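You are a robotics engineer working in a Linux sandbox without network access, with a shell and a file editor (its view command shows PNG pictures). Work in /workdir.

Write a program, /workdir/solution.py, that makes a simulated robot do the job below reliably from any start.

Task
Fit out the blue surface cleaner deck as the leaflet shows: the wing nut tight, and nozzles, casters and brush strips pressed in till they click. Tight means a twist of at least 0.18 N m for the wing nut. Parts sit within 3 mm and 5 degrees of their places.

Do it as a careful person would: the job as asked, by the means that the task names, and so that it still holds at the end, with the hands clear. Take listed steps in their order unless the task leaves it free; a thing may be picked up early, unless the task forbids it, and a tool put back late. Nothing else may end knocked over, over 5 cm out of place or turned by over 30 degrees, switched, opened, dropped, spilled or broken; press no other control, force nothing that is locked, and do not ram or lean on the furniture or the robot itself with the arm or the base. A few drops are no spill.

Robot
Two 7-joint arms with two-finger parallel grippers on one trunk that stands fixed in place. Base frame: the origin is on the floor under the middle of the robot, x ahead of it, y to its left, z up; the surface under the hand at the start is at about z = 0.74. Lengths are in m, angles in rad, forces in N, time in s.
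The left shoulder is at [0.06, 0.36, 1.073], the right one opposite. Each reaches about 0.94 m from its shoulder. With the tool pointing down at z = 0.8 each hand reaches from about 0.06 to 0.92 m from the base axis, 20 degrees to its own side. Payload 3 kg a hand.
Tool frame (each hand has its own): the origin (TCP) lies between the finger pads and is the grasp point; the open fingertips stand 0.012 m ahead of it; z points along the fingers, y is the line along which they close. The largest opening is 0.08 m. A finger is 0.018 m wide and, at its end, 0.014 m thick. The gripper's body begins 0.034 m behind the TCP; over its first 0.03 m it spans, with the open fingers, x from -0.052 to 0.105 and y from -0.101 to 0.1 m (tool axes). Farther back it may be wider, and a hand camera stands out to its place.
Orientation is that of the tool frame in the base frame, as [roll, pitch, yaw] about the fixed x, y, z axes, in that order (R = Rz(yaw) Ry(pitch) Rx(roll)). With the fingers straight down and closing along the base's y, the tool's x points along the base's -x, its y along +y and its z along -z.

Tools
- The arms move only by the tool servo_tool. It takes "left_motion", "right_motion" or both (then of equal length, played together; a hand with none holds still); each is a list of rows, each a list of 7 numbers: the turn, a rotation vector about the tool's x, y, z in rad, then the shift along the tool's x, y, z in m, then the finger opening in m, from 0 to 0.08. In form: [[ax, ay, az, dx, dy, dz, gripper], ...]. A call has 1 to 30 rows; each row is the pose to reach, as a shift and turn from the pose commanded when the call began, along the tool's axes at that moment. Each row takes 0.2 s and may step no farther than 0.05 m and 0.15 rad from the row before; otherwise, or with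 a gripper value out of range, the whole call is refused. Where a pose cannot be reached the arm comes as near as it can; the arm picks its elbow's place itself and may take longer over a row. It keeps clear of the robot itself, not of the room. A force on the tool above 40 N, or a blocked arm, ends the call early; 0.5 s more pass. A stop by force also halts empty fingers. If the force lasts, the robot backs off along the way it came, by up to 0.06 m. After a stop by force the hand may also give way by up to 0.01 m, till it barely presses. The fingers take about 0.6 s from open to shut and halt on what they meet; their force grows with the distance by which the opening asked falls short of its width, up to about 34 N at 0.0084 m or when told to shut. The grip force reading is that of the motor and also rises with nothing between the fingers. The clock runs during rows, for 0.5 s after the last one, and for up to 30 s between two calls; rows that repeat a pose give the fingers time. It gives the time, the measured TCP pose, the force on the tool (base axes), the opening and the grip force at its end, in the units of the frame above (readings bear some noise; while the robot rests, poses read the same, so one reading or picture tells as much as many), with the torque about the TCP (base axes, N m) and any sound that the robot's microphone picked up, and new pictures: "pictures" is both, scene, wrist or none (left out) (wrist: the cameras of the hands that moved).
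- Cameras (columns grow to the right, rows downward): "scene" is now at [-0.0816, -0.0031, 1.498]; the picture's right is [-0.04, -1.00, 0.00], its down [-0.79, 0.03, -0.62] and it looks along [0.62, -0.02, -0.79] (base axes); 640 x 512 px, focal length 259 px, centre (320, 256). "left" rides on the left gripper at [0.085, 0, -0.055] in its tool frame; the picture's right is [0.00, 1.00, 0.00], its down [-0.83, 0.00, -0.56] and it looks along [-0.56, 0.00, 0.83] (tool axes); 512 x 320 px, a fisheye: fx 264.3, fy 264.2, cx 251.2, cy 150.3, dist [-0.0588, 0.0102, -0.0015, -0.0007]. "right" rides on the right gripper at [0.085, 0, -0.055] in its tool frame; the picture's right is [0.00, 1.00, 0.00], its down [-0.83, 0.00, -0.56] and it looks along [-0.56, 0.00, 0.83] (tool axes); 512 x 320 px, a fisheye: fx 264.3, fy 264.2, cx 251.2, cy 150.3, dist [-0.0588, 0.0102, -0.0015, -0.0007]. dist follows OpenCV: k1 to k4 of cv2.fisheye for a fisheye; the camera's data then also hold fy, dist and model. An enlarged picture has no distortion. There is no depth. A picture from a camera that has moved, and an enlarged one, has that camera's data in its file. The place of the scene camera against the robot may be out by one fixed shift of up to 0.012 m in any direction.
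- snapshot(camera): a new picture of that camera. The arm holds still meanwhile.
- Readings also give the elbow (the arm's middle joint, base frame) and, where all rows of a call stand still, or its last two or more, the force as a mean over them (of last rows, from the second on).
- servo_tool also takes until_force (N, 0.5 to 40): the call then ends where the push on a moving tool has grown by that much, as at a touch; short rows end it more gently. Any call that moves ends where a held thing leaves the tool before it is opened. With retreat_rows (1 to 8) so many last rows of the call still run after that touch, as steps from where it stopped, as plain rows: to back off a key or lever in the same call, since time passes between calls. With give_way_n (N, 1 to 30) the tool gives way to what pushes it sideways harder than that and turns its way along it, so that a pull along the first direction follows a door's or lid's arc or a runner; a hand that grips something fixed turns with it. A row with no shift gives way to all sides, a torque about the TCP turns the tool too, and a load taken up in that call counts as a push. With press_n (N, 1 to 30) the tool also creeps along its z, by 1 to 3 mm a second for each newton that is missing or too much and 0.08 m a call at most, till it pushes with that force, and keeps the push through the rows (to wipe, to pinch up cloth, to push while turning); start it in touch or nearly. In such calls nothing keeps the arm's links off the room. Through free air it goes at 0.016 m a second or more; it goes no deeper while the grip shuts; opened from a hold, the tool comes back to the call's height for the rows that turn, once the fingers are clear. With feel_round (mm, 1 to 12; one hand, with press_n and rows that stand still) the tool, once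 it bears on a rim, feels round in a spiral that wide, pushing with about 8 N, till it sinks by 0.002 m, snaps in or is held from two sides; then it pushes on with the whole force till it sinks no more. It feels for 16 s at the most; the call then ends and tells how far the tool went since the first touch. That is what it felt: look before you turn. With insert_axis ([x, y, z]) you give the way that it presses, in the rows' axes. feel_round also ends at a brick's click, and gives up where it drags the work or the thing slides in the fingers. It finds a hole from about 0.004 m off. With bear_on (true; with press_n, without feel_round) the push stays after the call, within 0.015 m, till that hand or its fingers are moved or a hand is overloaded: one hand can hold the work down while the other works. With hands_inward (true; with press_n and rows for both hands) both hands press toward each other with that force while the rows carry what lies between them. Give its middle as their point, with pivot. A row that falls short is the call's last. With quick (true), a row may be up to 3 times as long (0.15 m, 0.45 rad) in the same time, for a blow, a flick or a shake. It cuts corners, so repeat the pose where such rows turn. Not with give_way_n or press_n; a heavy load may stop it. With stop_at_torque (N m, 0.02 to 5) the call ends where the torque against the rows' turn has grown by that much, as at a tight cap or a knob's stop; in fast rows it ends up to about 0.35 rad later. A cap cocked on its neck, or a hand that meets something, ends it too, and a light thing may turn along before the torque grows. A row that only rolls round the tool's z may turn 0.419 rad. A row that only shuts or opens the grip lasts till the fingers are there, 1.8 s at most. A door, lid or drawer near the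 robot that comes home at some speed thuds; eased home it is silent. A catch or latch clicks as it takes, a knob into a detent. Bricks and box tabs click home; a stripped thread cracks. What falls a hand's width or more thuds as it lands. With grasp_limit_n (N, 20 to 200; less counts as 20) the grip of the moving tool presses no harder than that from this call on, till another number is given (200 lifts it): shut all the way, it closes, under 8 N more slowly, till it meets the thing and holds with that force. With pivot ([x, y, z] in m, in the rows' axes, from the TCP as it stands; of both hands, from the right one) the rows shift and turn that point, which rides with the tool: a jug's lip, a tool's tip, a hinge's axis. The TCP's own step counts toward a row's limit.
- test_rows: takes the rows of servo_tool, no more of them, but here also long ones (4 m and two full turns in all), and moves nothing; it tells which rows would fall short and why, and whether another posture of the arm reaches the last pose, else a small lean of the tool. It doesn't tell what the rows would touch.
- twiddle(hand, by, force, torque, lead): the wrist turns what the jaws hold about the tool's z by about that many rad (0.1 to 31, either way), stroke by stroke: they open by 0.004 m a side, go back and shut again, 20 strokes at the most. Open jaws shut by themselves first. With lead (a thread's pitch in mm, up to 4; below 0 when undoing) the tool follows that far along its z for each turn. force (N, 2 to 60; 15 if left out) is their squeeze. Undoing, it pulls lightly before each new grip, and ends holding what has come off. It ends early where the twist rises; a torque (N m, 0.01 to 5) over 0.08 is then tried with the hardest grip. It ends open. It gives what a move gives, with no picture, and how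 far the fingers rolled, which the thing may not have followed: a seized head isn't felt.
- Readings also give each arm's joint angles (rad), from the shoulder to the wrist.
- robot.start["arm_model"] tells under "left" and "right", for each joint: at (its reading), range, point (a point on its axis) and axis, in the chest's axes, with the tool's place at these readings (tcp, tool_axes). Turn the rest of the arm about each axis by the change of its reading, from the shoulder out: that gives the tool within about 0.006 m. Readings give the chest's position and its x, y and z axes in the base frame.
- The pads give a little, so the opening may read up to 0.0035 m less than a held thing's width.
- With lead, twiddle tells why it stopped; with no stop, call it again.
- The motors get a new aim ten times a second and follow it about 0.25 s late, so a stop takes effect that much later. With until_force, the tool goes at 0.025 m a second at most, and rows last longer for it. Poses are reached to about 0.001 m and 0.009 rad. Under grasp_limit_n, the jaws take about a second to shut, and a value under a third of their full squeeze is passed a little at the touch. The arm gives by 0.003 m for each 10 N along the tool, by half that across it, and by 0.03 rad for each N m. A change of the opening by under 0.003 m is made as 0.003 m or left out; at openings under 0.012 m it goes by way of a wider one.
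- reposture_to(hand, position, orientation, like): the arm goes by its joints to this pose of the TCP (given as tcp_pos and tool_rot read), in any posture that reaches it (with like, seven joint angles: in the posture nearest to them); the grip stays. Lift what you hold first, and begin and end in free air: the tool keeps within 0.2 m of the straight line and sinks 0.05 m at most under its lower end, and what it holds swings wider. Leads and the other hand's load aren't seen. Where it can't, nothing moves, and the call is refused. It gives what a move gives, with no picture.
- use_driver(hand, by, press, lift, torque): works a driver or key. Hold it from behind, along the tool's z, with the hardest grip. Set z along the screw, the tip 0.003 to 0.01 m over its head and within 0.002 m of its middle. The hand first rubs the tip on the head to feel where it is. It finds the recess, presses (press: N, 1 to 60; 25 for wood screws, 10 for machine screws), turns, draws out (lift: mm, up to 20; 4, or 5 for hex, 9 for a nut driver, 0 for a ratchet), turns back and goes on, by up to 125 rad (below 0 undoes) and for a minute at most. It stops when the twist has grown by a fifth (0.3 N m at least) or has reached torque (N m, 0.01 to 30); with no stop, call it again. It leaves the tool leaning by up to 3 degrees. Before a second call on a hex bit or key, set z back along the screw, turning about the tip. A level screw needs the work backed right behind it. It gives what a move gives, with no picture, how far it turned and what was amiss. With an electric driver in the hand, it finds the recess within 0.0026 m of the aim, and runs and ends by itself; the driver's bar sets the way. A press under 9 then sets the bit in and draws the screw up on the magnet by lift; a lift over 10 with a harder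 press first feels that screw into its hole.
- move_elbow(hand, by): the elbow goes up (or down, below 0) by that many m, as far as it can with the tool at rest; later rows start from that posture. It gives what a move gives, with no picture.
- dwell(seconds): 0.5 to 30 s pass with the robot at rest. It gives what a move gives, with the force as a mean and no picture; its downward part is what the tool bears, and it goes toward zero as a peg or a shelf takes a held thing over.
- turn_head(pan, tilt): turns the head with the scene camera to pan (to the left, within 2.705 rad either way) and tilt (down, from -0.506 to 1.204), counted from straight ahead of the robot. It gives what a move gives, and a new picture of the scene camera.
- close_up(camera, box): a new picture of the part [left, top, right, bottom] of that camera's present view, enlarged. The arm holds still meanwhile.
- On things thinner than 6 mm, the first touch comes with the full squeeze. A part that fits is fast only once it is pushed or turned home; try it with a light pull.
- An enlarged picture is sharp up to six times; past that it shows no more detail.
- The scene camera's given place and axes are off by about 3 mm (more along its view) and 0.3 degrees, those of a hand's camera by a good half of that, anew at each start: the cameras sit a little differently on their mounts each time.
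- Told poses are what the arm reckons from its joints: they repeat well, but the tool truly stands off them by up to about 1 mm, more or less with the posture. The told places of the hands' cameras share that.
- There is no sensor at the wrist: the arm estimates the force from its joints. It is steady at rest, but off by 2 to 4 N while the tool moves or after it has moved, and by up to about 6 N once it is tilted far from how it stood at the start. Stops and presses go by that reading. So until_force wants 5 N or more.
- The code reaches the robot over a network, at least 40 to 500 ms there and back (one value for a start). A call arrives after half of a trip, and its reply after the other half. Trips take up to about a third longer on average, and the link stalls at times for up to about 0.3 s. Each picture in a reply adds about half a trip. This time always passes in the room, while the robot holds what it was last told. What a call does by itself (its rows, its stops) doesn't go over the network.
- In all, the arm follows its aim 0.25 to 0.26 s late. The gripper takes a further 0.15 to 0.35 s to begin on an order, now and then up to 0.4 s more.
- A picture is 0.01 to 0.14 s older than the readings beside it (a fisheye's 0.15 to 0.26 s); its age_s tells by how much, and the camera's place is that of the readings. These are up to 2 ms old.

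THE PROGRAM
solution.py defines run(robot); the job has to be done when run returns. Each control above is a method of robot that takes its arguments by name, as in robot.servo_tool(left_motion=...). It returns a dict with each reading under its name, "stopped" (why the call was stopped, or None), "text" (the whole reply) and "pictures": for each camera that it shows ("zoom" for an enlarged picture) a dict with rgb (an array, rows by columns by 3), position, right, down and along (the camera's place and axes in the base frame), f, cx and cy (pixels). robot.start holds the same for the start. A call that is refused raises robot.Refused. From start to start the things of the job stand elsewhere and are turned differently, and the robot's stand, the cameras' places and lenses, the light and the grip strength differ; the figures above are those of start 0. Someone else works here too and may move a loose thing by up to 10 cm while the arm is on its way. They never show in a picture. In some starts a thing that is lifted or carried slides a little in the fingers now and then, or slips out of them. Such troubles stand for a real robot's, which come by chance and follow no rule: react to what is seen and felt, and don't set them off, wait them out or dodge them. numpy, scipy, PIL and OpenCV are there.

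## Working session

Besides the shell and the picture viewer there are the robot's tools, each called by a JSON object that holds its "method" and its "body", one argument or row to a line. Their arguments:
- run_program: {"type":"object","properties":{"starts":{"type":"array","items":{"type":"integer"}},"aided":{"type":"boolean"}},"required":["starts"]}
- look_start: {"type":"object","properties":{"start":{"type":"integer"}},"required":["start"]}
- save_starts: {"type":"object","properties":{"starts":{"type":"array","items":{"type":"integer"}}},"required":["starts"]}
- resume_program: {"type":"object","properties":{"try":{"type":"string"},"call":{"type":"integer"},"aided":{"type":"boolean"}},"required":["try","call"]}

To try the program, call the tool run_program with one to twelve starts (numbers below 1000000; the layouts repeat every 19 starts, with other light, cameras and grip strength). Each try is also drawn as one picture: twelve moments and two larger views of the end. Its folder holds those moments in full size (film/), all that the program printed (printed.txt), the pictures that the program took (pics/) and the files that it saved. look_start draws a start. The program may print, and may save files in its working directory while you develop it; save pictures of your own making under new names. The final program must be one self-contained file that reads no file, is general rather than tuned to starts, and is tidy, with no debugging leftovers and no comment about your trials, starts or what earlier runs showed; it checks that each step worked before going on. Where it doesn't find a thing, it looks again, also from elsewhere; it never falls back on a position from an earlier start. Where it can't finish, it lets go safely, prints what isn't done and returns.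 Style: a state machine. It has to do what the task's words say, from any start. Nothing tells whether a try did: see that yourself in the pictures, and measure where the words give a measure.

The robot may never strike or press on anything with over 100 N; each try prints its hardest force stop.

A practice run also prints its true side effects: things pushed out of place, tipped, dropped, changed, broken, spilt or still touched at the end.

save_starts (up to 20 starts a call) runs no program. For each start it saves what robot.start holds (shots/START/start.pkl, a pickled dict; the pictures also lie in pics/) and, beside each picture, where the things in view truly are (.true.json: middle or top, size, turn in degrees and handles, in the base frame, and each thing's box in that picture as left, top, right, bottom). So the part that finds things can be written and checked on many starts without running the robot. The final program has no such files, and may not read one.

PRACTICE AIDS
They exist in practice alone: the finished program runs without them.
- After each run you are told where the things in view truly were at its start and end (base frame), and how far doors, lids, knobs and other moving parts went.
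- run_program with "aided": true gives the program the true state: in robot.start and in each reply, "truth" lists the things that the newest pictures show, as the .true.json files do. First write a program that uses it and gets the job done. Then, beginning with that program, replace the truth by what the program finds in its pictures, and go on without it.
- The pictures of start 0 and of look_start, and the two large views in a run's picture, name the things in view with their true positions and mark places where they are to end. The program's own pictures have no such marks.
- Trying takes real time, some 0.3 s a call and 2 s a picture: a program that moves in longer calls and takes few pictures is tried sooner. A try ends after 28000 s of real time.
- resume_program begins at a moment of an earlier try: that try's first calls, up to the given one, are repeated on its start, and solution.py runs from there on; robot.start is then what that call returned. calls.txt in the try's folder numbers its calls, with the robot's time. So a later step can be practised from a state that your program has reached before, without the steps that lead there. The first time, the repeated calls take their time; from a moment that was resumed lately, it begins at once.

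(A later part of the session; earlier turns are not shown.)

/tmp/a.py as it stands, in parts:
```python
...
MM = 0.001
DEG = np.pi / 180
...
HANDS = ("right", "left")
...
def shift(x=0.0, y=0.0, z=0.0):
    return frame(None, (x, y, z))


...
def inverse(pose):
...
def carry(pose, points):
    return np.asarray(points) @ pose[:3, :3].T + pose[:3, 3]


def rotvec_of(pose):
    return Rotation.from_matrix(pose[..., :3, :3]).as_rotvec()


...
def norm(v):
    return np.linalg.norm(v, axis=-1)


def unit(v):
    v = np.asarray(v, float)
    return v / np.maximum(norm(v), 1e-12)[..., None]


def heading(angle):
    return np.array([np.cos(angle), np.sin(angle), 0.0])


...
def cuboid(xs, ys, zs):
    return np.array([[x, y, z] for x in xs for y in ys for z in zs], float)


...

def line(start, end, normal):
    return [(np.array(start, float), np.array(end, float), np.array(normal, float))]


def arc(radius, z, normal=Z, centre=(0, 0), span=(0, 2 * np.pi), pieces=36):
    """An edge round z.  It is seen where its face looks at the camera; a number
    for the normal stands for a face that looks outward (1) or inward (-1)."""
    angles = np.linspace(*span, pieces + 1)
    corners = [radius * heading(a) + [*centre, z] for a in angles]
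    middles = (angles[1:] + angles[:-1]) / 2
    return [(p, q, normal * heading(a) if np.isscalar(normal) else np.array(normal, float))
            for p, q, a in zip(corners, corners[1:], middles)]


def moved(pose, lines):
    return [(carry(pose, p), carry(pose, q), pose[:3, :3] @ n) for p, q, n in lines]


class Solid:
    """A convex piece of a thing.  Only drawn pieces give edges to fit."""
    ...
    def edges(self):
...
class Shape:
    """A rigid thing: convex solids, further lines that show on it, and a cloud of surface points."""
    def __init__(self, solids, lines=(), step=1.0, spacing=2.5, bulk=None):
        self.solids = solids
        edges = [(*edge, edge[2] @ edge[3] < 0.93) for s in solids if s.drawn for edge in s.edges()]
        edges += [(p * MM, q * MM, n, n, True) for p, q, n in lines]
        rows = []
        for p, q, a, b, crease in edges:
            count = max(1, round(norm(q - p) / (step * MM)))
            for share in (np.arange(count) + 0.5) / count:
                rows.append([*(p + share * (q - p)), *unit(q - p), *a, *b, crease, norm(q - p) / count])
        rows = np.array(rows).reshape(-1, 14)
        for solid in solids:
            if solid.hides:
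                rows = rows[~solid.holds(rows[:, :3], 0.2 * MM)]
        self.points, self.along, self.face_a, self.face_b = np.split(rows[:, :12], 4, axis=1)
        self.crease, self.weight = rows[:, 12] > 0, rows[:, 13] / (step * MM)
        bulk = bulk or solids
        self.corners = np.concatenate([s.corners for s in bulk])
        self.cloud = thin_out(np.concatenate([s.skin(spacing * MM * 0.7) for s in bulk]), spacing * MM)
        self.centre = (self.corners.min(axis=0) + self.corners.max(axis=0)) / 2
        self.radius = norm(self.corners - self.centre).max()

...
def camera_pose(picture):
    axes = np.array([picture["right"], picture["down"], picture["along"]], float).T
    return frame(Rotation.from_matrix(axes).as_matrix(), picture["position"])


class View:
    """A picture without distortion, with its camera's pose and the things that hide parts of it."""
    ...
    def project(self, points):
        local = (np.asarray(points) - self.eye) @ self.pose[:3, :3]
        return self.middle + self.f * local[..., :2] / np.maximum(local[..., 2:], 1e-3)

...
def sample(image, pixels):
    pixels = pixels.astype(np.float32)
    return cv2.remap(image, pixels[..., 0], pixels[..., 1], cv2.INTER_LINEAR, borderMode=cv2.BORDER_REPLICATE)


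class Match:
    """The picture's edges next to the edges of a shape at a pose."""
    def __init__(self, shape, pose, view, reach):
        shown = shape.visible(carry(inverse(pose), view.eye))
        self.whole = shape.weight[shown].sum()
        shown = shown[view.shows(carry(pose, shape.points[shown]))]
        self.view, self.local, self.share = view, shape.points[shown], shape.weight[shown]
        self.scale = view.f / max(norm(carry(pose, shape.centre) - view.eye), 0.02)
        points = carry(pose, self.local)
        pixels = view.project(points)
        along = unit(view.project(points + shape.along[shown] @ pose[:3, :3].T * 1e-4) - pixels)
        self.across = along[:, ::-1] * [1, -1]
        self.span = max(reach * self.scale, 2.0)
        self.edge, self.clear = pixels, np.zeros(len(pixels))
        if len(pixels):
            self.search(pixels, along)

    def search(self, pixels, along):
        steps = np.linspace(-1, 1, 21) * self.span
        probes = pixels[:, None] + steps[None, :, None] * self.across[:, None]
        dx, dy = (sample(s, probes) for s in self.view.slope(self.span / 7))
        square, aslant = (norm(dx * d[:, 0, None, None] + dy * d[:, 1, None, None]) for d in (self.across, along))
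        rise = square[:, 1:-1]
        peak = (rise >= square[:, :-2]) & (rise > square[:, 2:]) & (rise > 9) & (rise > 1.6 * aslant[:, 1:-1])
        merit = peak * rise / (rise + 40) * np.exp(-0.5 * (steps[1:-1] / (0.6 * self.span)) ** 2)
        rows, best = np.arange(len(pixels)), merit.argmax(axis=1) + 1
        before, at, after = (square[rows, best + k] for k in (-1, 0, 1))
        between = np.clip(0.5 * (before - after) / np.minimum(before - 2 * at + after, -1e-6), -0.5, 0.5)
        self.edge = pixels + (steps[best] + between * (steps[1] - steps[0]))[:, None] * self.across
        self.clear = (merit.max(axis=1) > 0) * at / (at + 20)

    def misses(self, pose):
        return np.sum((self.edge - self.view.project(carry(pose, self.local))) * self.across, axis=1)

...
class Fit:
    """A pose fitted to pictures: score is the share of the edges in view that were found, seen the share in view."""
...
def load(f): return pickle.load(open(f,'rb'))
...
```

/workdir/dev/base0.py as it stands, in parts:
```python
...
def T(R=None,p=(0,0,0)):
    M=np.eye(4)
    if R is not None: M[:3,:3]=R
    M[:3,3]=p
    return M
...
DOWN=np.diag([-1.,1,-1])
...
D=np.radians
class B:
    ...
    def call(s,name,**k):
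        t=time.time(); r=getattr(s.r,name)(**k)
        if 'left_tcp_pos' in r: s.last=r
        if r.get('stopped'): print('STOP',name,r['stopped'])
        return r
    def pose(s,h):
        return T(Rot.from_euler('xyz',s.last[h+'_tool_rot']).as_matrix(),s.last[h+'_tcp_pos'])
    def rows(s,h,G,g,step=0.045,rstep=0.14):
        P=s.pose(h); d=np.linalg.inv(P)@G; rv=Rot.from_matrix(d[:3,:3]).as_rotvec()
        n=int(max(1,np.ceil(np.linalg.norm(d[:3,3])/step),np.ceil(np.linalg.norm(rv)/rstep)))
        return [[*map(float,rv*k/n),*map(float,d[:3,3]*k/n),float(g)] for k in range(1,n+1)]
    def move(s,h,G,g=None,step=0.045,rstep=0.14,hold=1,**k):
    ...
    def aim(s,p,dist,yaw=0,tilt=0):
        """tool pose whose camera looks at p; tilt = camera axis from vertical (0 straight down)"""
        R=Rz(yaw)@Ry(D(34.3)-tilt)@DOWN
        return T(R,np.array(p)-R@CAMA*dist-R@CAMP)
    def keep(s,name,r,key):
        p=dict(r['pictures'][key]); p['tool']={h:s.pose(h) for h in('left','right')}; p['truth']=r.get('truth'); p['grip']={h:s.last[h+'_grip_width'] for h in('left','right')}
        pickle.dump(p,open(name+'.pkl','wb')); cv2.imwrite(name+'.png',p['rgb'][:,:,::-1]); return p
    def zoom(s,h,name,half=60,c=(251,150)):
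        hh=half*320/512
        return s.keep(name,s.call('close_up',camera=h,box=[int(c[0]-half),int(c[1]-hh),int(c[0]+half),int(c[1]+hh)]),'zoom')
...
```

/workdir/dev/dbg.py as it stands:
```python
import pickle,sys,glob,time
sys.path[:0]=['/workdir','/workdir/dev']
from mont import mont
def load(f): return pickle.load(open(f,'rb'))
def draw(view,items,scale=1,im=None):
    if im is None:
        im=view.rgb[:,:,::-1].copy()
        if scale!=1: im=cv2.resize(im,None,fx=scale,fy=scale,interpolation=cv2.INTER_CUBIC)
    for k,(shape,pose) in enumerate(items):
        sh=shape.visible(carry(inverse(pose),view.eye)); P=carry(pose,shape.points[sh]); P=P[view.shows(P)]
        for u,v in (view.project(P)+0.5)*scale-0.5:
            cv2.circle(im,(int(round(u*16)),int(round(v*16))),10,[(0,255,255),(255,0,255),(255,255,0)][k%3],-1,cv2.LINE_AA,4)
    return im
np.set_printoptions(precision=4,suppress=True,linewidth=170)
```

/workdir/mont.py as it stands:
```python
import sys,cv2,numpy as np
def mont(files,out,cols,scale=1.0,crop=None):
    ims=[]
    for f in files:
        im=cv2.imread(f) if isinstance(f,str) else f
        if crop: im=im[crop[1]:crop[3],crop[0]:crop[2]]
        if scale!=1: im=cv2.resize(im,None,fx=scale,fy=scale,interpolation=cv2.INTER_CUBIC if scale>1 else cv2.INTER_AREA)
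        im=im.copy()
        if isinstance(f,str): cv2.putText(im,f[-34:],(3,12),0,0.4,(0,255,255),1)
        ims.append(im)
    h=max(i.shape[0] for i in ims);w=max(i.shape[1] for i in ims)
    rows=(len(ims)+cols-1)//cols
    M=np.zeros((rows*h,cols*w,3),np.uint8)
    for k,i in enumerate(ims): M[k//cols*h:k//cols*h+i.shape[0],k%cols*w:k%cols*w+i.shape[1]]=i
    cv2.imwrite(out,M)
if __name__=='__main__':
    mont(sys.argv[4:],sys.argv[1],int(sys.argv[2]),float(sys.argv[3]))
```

View /workdir/v/a.png

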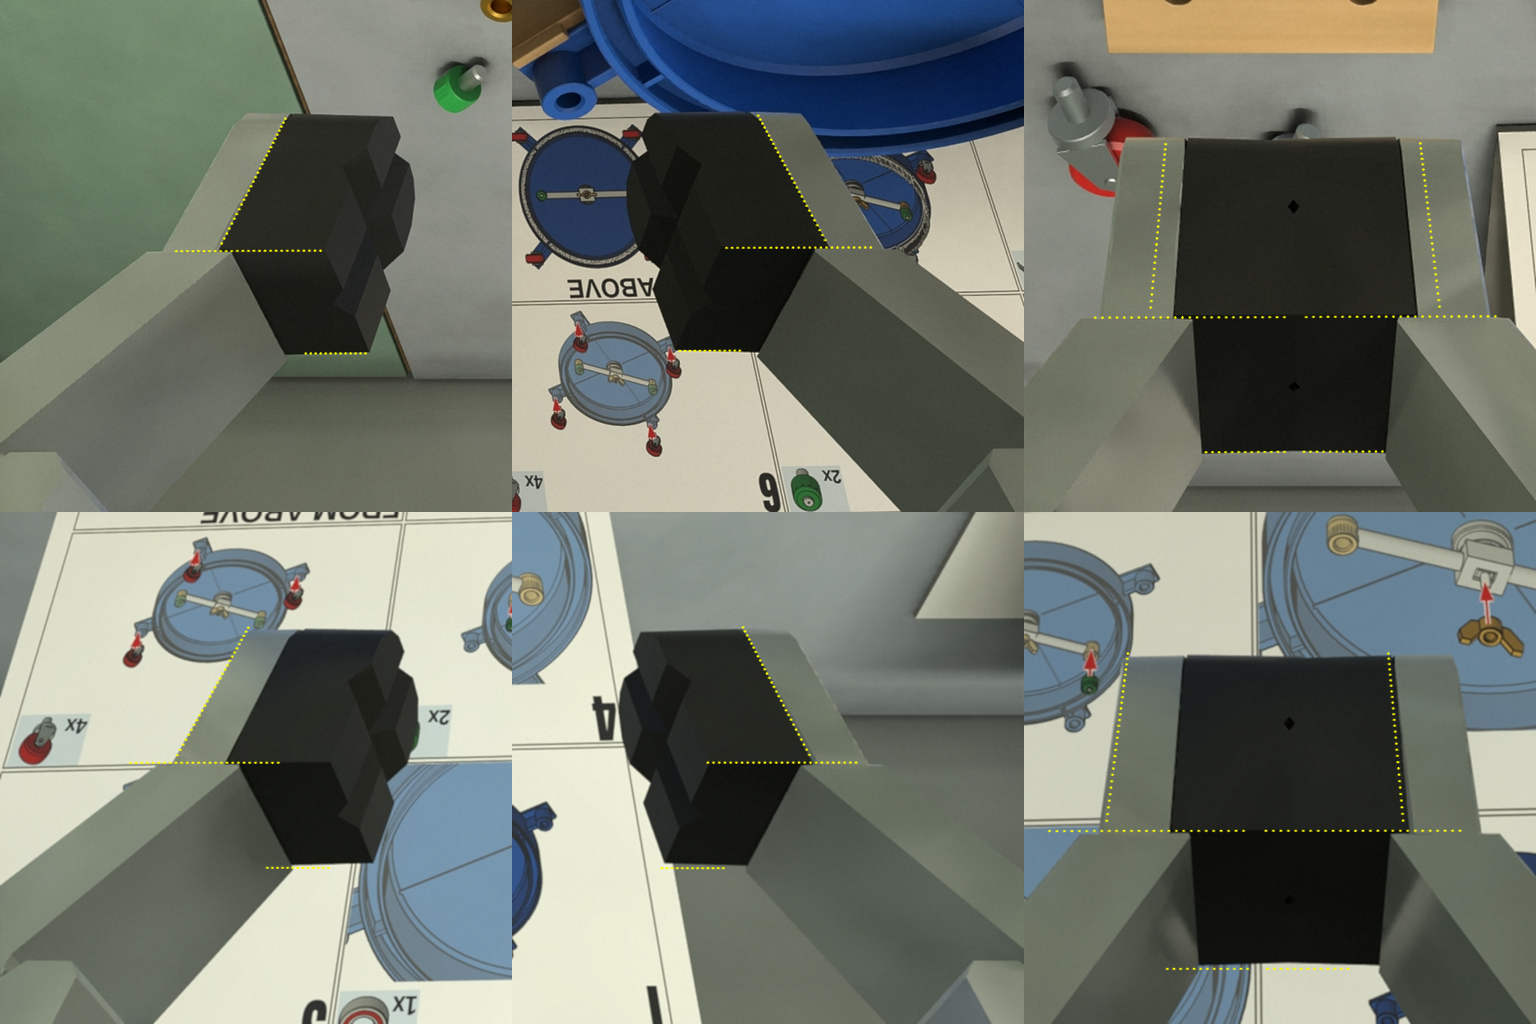

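```bash
cd /workdir; python3 - <<'E'
import re
s=open('dev/p1_geom.py').read()
s=s.replace('''def line(start, end, normal):
    return [(np.array(start, float), np.array(end, float), np.array(normal, float))]
''','''def line(start, end, normal, dark=(0, 0, 0)):
    """A straight edge on a face with that normal; dark points to its darker side, where that is known."""
    return [np.array([start, end, normal, dark], float)]
''')
s=s.replace('''def arc(radius, z, normal=Z, centre=(0, 0), span=(0, 2 * np.pi), pieces=36):
    """An edge round z.  It is seen where its face looks at the camera; a number
    for the normal stands for a face that looks outward (1) or inward (-1)."""
    angles = np.linspace(*span, pieces + 1)
    corners = [radius * heading(a) + [*centre, z] for a in angles]
    middles = (angles[1:] + angles[:-1]) / 2
    return [(p, q, normal * heading(a) if np.isscalar(normal) else np.array(normal, float))
            for p, q, a in zip(corners, corners[1:], middles)]


def moved(pose, lines):
    return [(carry(pose, p), carry(pose, q), pose[:3, :3] @ n) for p, q, n in lines]
''','''def arc(radius, z, normal=(0, 1), dark=(0, 0), span=(0, 2 * np.pi), pieces=36):
    """An edge round z; normal and dark are given as (outward, upward)."""
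    angles = np.linspace(*span, pieces + 1)
    lines = []
    for a, b in zip(angles, angles[1:]):
        axes = np.array([heading((a + b) / 2), Z])
        lines += line(radius * heading(a) + z * Z, radius * heading(b) + z * Z, normal @ axes, dark @ axes)
    return lines


def moved(pose, lines):
    return [np.vstack([carry(pose, rows[:2]), rows[2:] @ pose[:3, :3].T]) for rows in lines]
''')
s=s.replace('''edges = [(*edge, edge[2] @ edge[3] < 0.93) for s in solids if s.drawn for edge in s.edges()]
        edges += [(p * MM, q * MM, n, n, True) for p, q, n in lines]''','''edges = [(p, q, a, b, np.zeros(3), a @ b < 0.93) for s in solids if s.drawn for p, q, a, b in s.edges()]
        edges += [(p * MM, q * MM, n, n, dark, True) for p, q, n, dark in lines]''')
s=s.replace("for p, q, a, b, crease in edges","for p, q, a, b, dark, crease in edges").replace("*a, *b, crease, norm","*a, *b, *dark, crease, norm").replace("reshape(-1, 14)","reshape(-1, 17)")
s=s.replace("self.face_b = np.split(rows[:, :12], 4, axis=1)","self.face_b, self.dark = np.split(rows[:, :15], 5, axis=1)").replace("rows[:, 12] > 0, rows[:, 13]","rows[:, 15] > 0, rows[:, 16]")
open('dev/p1_geom.py','w').write(s)
s=open('dev/p3_fit.py').read()
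s=s.replace('''        along = unit(view.project(points + shape.along[shown] @ pose[:3, :3].T * 1e-4) - pixels)
        self.across = along[:, ::-1] * [1, -1]
''','''        along, dark = (view.project(points + way[shown] @ pose[:3, :3].T * 1e-4) - pixels
                       for way in (shape.along, shape.dark))
        along = unit(along)
        self.across = along[:, ::-1] * [1, -1]
''').replace("self.search(pixels, along)","self.search(pixels, along, np.sign(np.sum(dark * self.across, axis=1)))").replace("def search(self, pixels, along):","def search(self, pixels, along, dark_side):")
s=s.replace('''        square, aslant = (norm(dx * d[:, 0, None, None] + dy * d[:, 1, None, None]) for d in (self.across, along))
''','''        square, aslant = (dx * d[:, 0, None, None] + dy * d[:, 1, None, None] for d in (self.across, along))
        square, aslant = norm(square) * (square.sum(axis=2) * dark_side[:, None] <= 0), norm(aslant)
''')
open('dev/p3_fit.py','w').write(s)
E
cat dev/p1_geom.py dev/p3_fit.py dev/dbg.py > /tmp/a.py; cat >> /tmp/a.py <<'E'
def pad(xf=8.7,xb=-8.7,z0=-6.2,t=10):
    return [line((xf,t,z0+.5),(xf,t,9),X,-Y),line((xf,2,z0),(xf,t-1,z0),X,-Z),line((xb,2,z0),(xb,t-3,z0),-Z,X)]
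def both(L,w):
    return [r*[1,s,1] for r in moved(shift(y=w/2),L) for s in(1,-1)]
dummy=[Solid(cuboid((-9,9),(-1,1),(-6,12)),drawn=False,hides=False)]
d='/workdir/runs/008_start12/'
P=[load(d+k+'.pkl') for k in('f80','f40','hl')]
for t in (9.4,9.7,10,10.3):
  for p in P:
    cam=inverse(p['tool']['left'])@camera_pose(p); w=p['grip']['left']*1e3
    S=Shape(dummy,both(sum(pad(t=t),[]),w),step=0.5)
    f=Fit(S,np.eye(4),[View(p,cam)],[.001]*3+[.003]*3,(5,3,1.5,.8,.5))
    print(t,w,(f.pose[:3,3]*1e3).round(2),(rotvec_of(f.pose)*1e3).round(1),round(f.score,2))
A=[]
for d in sorted(glob.glob('/workdir/runs/009_*')):
    for h in HANDS:
        P=[load(f'{d}/{h}_{k}.pkl') for k in 'ab']
        cam=inverse(P[0]['tool'][h])@camera_pose(P[0])
        V=[View(p,cam) for p in P]
        S=Shape(dummy,both(sum(pad(),[]),80),step=0.5)
        f=Fit(S,np.eye(4),V[:2],[.003]*3+[.003]*3,(7,4,2,1,.5))
        res=[]
        for L in pad():
            m=Match(Shape(dummy,both(L,80),step=0.5),f.pose,V[0],.0006); res.append(np.median(m.misses(f.pose)[m.clear>0])/m.scale*1e3)
        A.append(f.pose[:3,3]*1e3)
        print(d[-3:],h[0],'fit',(f.pose[:3,3]*1e3).round(2),(rotvec_of(f.pose)*1e3).round(1),round(f.score,2),np.round(res,2))
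print(np.mean(A,0),np.std(A,0))
E
python3 /tmp/a.py
```

```text
9.4 80.0 [-0.65  2.05  1.13] [ 0.5 -0.  -0.2] 0.96
9.4 40.0 [-0.37  2.11  0.8 ] [ 0.  -0.1 -0. ] 0.98
9.4 30.0 [-0.86  1.87  1.1 ] [-0.1 -0.1  0.1] 0.99
9.7 80.0 [ 2.47 -0.32 -0.68] [-0.1  0.1  0.1] 0.78
9.7 40.0 [-1.15  2.13  1.25] [ 0.  -0.2 -0. ] 0.97
9.7 30.0 [-1.79  1.89  1.62] [-0.1 -0.2  0. ] 0.98
10 80.0 [ 2.02 -0.32 -0.44] [-0.   0.1  0. ] 0.78
10 40.0 [-1.94  2.15  1.66] [-0.  -0.2  0. ] 0.91
10 30.0 [-2.76  1.91  2.09] [-0.1 -0.1  0. ] 0.75
10.3 80.0 [ 1.58 -0.32 -0.19] [ 0.   0.1 -0. ] 0.83
10.3 40.0 [0.37 0.91 0.34] [ 0.3  0.  -0.1] 0.67
10.3 30.0 [-3.7   1.94  2.57] [-0. -0. -0.] 0.73
100 r fit [-2.95  0.15  2.73] [ 2.4 -0.7 -1.1] 0.86 [-0.01 -0.22  0.03]
100 l fit [-0.79 -1.29  0.82] [-0.9  0.7  0.3] 0.69 [ 0.    0.23 -0.04]
101 r fit [-1.2  -0.52  2.43] [ 0.4 -1.6 -0. ] 0.93 [-0.   -0.21  0.04]
101 l fit [ 0.52 -0.06 -1.34] [-1.2 -0.8  0.2] 0.79 [-0.01 -0.28  0.01]
102 r fit [-0.66 -0.06 -2.02] [ 1.5 -1.4 -0.6] 0.84 [-0.   -0.25  0.05]
102 l fit [ 1.01 -1.39 -1.64] [ 0.3 -1.3 -0.3] 0.86 [-0.01 -0.22  0.06]
103 r fit [-2.11 -0.77 -0.19] [-1.4 -0.9  0.7] 0.86 [-0.     nan -0.02]
103 l fit [-2.24 -0.76  2.9 ] [-0.5 -1.6  0.1] 0.98 [-0.   -0.17  0.05]
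104 r fit [-1.2  -0.47  3.95] [-0.7 -1.2  0.4] 0.9 [-0.01 -0.24  0.03]
104 l fit [-1.63 -0.49  3.52] [-1.6 -1.7  0.7] 0.97 [-0.01 -0.11  0.05]
105 r fit [ 0.96 -0.08 -0.85] [-1.3  0.5  1. ] 0.74 [-0.     nan -0.04]
105 l fit [-1.94  0.92  0.46] [-0.7 -1.9  0.1] 0.99 [-0.   -0.13  0.07]
[-1.0188 -0.401   0.8972] [1.236  0.6094 2.0465]
numpy/_core/fromnumeric.py:3860: RuntimeWarning: Mean of empty slice.
  return _methods._mean(a, axis=axis, dtype=dtype,
numpy/_core/_methods.py:144: RuntimeWarning: invalid value encountered in scalar divide
  ret = ret.dtype.type(ret / rcount)
```

```bash
cd /workdir; cat dev/base0.py > solution.py; cat >> solution.py <<'E'
def run(robot):
    b=B(robot); t0=time.time()
    def box(h,name,bx): return b.keep(name,b.call('close_up',camera=h,box=bx),'zoom')
    for h in('left','right'):
        box(h,h+'_a',[95,195,185,285]); box(h,h+'_b',[317,195,407,285])
    h='right'
    b.move('left',T(DOWN,[0.45,0.45,1.1]))
    def v(name,p,d,yaw,tilt,half):
        G=b.aim(p,d,D(yaw),D(tilt)); P=b.pose(h); U=G.copy(); U[2,3]=max(G[2,3],0.95); P[2,3]=max(P[2,3],0.95)
        b.move(h,P); b.move(h,U); b.move(h,G); b.zoom(h,name,half)
    v('rim_top',[0.515,-0.195,0.82],0.2,0,0,50)
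    v('rim_side',[0.515,-0.195,0.81],0.2,90,55,50)
    v('sock_top',[0.41,-0.18,0.81],0.2,0,0,70)
    v('sock_side',[0.4,-0.185,0.79],0.25,135,70,70)
    v('sock_rad',[0.4,-0.185,0.79],0.25,45,65,70)
    v('bar_hub',[0.491,-0.448,0.75],0.17,20,0,45)
    v('bar_end',[0.491+0.086,-0.448+0.031,0.75],0.17,20,0,45)
    v('bar_side',[0.491+0.043,-0.448+0.016,0.75],0.2,110,65,100)
    v('cast_end',[0.388,-0.351,0.753],0.2,102,65,60)
    v('nut_end',[0.328,-0.258,0.747],0.2,50,65,45)
    v('leaf',[0.83,-0.1,0.85],0.45,70,65,130)
    b.move(h,T(DOWN,[0.45,-0.45,1.1]))
    h='left'
    v('strip_top',[0.544,0.379,0.75],0.25,14,0,110)
    v('strip_side',[0.544,0.365,0.755],0.25,-76,65,110)
    v('strip_end',[0.46,0.375,0.755],0.18,-25,65,50)
    v('bearing',[0.389,-0.02,0.745],0.2,-10,40,45)
E
```

```text
(no output)
```

{"method": "run_program", "body": {
  "starts": [12]
}}

```text
start 12: the program ran to its end; ended at 90 s after 66 calls; force stops 0; side effects: none; picture: runs/010_start12/film.png
truly, at the start (base frame, m): ball bearing middle [0.389, -0.02, 0.744], turned 101.0 degrees; spray bar middle [0.491, -0.448, 0.749], turned 20.0 degrees; wing nut middle [0.328, -0.258, 0.747], turned -130.0 degrees; cleaner nozzle middle [0.593, -0.246, 0.75], turned -83.0 degrees; cleaner nozzle middle [0.703, -0.367, 0.75], turned 93.0 degrees; stem caster middle [0.393, -0.281, 0.753], turned 112.0 degrees; stem caster middle [0.388, -0.351, 0.753], turned -78.0 degrees; stem caster middle [0.695, -0.265, 0.753], turned 38.0 degrees; stem caster middle [0.312, -0.182, 0.753], turned -57.0 degrees; brush strip middle [0.518, 0.117, 0.758], turned 1.0 degrees; brush strip middle [0.51, 0.188, 0.758], turned 0.0 degrees; brush strip middle [0.553, 0.267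, 0.758], turned 16.0 degrees; brush strip middle [0.544, 0.379, 0.758], turned -166.0 degrees; cleaner deck middle [0.515, -0.07, 0.79], turned -90.0 degrees; parts block middle [0.545, -0.325, 0.751], turned -90.0 degrees; new piston middle [0.48, 0.465, 0.772], turned -90.0 degrees
truly, at the end (base frame, m): ball bearing middle [0.389, -0.02, 0.744], turned 101.0 degrees; spray bar middle [0.491, -0.448, 0.749], turned 20.0 degrees; wing nut middle [0.328, -0.258, 0.747], turned -130.0 degrees; cleaner nozzle middle [0.593, -0.246, 0.75], turned -83.0 degrees; cleaner nozzle middle [0.703, -0.367, 0.75], turned 93.0 degrees; stem caster middle [0.393, -0.281, 0.753], turned 112.0 degrees; stem caster middle [0.388, -0.351, 0.753], turned -78.0 degrees; stem caster middle [0.695, -0.265, 0.753], turned 38.0 degrees; stem caster middle [0.312, -0.182, 0.753], turned -57.0 degrees; brush strip middle [0.518, 0.117, 0.758], turned 1.0 degrees; brush strip middle [0.51, 0.188, 0.758], turned 0.0 degrees; brush strip middle [0.553, 0.267, 0.758], turned 16.0 degrees; brush strip middle [0.544, 0.379, 0.758], turned -166.0 degrees; cleaner deck middle [0.515, -0.07, 0.79], turned -90.0 degrees; parts block middle [0.545, -0.325, 0.751], turned -90.0 degrees
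short right [ 0.015   0.0412 -0.0085] head pan, tilt: [-0.042, 0.932]
short right [0.0456 0.0396 0.0399] head pan, tilt: [-0.042, 0.932]
short right [-0.0168  0.0583  0.0111] head pan, tilt: [-0.042, 0.932]
short right [0.0455 0.0574 0.1156] head pan, tilt: [-0.042, 0.932]
short left [-0.0164 -0.1284  0.0052] head pan, tilt: [-0.042, 0.932]
```

```bash
cd /workdir; cat > dev/meas.py <<'E'
def pad(xf=8.9,xb=-8.9,z0=-6.2,t=9.5):
    return line((xf,t,z0+.5),(xf,t,9),X,-Y)+line((xf,2,z0),(xf,t-1,z0),X,-Z)+line((xb,2,z0),(xb,t-3,z0),-Z,X)
def both(L,w):
    return [r*[1,s,1] for r in moved(shift(y=w/2),L) for s in(1,-1)]
def calib(d,h):
    P=[load(f'{d}/{h}_{k}.pkl') for k in 'ab']
    cam=inverse(P[0]['tool'][h])@camera_pose(P[0])
    for p in P:
        lv=np.percentile(p['rgb'].mean(2),6); p['rgb']=np.minimum(p['rgb'],2.2*lv+15)*3
    S=Shape([Solid(cuboid((-9,9),(-1,1),(-6,12)),drawn=False,hides=False)],both(pad(),80),step=0.5)
    f=Fit(S,np.eye(4),[View(p,cam) for p in P],[.003]*3+[.003]*3,(7,4,2,1,.5))
    return inverse(cam)@inverse(f.pose)@cam, f
def rect(V,o,u,v,ur,vr,s,grid=10):
    us=np.arange(ur[0],ur[1],1/s); vs=np.arange(vr[1],vr[0],-1/s)
    U,W=np.meshgrid(us,vs); P=np.array(o)+U[...,None]*np.array(u)/1e3+W[...,None]*np.array(v)/1e3
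    im=sample(V.rgb[:,:,::-1],V.project(P)); ov=im.copy()
    us=np.arange(np.ceil(ur[0]/grid)*grid,ur[1],grid); vs=np.arange(np.ceil(vr[0]/grid)*grid,vr[1],grid)
    for a in us: x=int(round((a-ur[0])*s)); cv2.line(ov,(x,0),(x,im.shape[0]),(0,255,255),1)
    for a in vs: y=int(round((vr[1]-a)*s)); cv2.line(ov,(0,y),(im.shape[1],y),(0,255,255),1)
    im=cv2.addWeighted(im,.7,ov,.3,0)
    for a in us: cv2.putText(im,'%g'%a,(int((a-ur[0])*s)-8,12),0,.36,(0,255,255),1)
    for a in vs: cv2.putText(im,'%g'%a,(0,int((vr[1]-a)*s)+4),0,.36,(0,255,255),1)
    return im
E
cat dev/p1_geom.py dev/p3_fit.py dev/dbg.py dev/meas.py > /tmp/a.py; cat >> /tmp/a.py <<'E'
d='/workdir/runs/010_start12'
FX={}
for h in HANDS:
    FX[h],f=calib(d,h); print(f.pose[:3,3]*1e3,f.score)
def V(n,h='right'):
    p=load(f'{d}/{n}.pkl'); return View(p,camera_pose(p)@FX[h])
C=np.array([0.515,-0.07,0.74]); e=heading(225*DEG); t=heading(315*DEG)
ims=[rect(V('rim_top'),C+.082*Z,-Y,X,(100,150),(-20,20),11,5),
rect(V('rim_side'),C-Y*.135,X,Z,(-25,25),(35,100),7,5),
rect(V('sock_top'),C+.07*Z,e,t,(110,200),(-35,35),6.2,5),
rect(V('sock_side'),C,e,Z,(110,200),(-10,90),4.5,10),
rect(V('sock_rad'),C+e*.19,t,Z,(-45,45),(-10,90),4.5,10),
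]
B=np.array([0.491,-0.448,0.74]); e=heading(20*DEG); t=heading(110*DEG)
ims+=[rect(V('bar_hub'),B+.018*Z,e,t,(-25,25),(-20,20),11,5),rect(V('bar_end'),B+.018*Z,e,t,(70,110),(-16,16),14,2),rect(V('bar_side'),B,e,Z,(-20,110),(-20,40),4.3,10)]
ims+=[cv2.imread(f'{d}/leaf.png')]
mont(ims,'/workdir/v/a.png',3)
E
python3 /tmp/a.py
```

```text
[-0.6551  2.1827 -0.6636] 0.9704145981483967
[-0.9036  1.8354  1.2544] 0.9901381993827988
```

View /workdir/v/a.png

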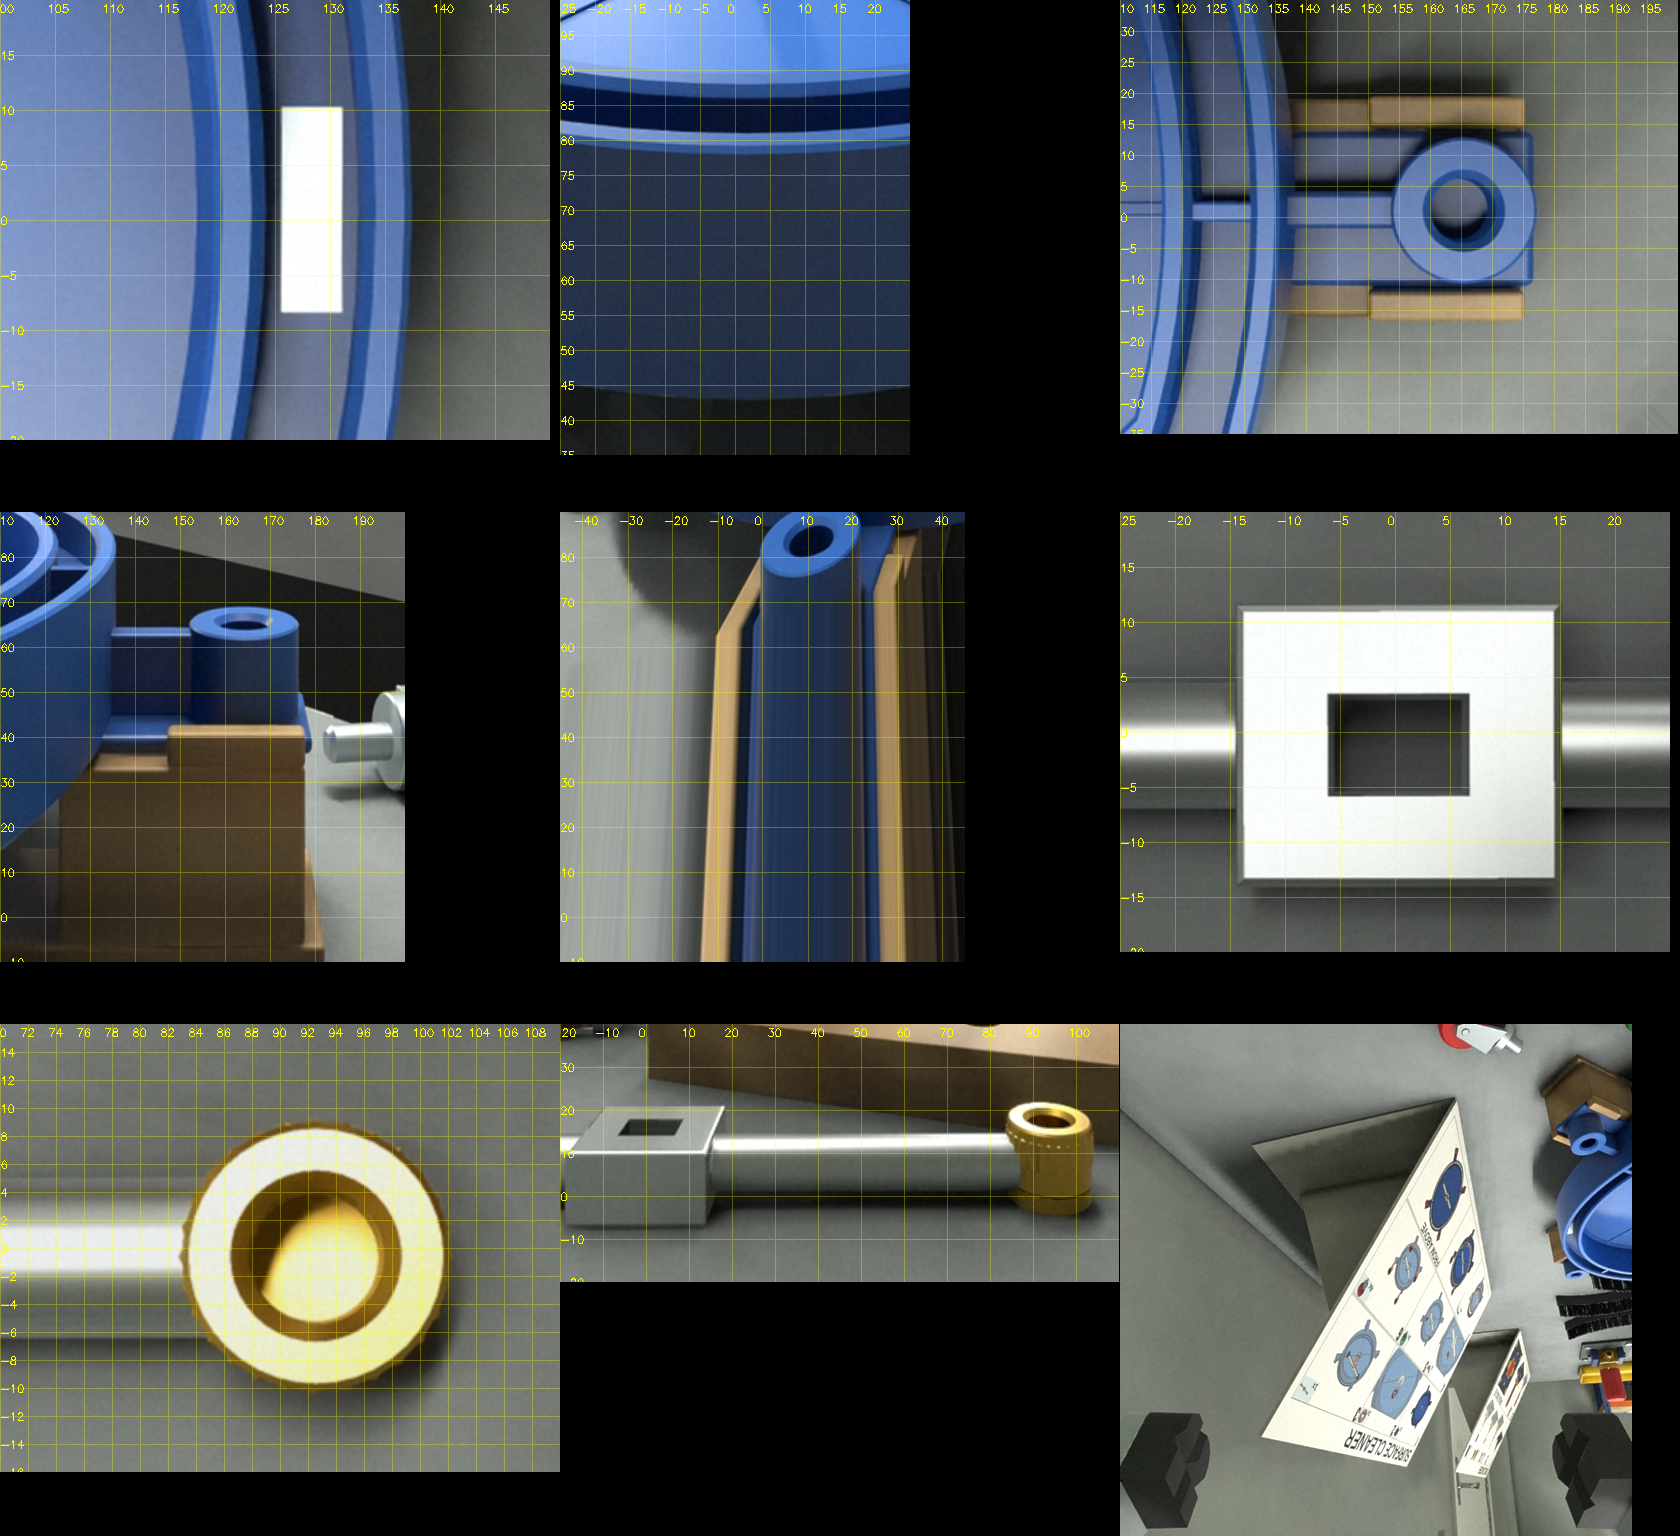

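```bash
cd /workdir; cat dev/p1_geom.py dev/p3_fit.py dev/dbg.py dev/meas.py > /tmp/a.py; cat >> /tmp/a.py <<'E'
d='/workdir/runs/010_start12'
FX={}
for h in HANDS: FX[h],f=calib(d,h)
def V(n,h='right'):
    p=load(f'{d}/{n}.pkl'); v=View(p,camera_pose(p)@FX[h])
    if 'strip' in n: v.rgb=(255*(v.rgb/255.)**0.55).astype(np.uint8)
    return v
B=np.array([0.544,0.379,0.74]); e=heading(-166*DEG); t=heading(-76*DEG)
ims=[rect(V('strip_top','left'),B+.012*Z,e,t,(-100,100),(-35,35),4,10),
rect(V('strip_side','left'),B+t*0.013,e,Z,(-100,100),(-20,50),4,10)]
mont(ims,'/tmp/s.png',2)
ims=[cv2.resize(V('strip_end','left').rgb[::-1,::-1,::-1],(400,400))]
ims+=[rect(V('bearing','left'),[0.389,-0.02,0.749],-Y,X,(-25,25),(-25,25),8,5)]
ims+=[rect(V('cast_end'),[0.388,-0.351,0.74],heading(-78*DEG),Z,(-25,25),(-10,40),8,5)]
ims+=[rect(V('nut_end'),[0.328,-0.258,0.74],heading(-130*DEG),Z,(-25,25),(-10,40),8,5)]
mont(ims,'/tmp/t.png',4)
cv2.imwrite('/workdir/v/a.png',np.vstack([cv2.imread('/tmp/s.png'),cv2.imread('/tmp/t.png')]))
# leaflet corners from the side picture
v=V('leaf'); L=np.array([0.83,0.001,0.74]); ex=heading(-93*DEG); ey=heading(-3*DEG)
for px in [(335,75),(134,122),(142,412),(287,441),(371,272)]:
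    ray=v.pose[:3,:3]@np.r_[(np.array(px)-v.middle)/v.f,1]
    s=0.21 if px[0] in(335,134,142) else -0.21
    P=v.eye+ray*((s-(v.eye-L)@ex)/(ray@ex)); print(px,(P-L)@ey,P[2]-.74)
E
python3 /tmp/a.py
```

```text
(335, 75) -0.0938419987620099 0.0035821562897992987
(134, 122) 0.09522882855252959 0.004600337845624303
(142, 412) 0.05473374309858072 0.26576313323565803
(287, 441) 0.05482201899706114 0.26431983869092046
(371, 272) -0.09353937873207596 0.009901123565289272
```

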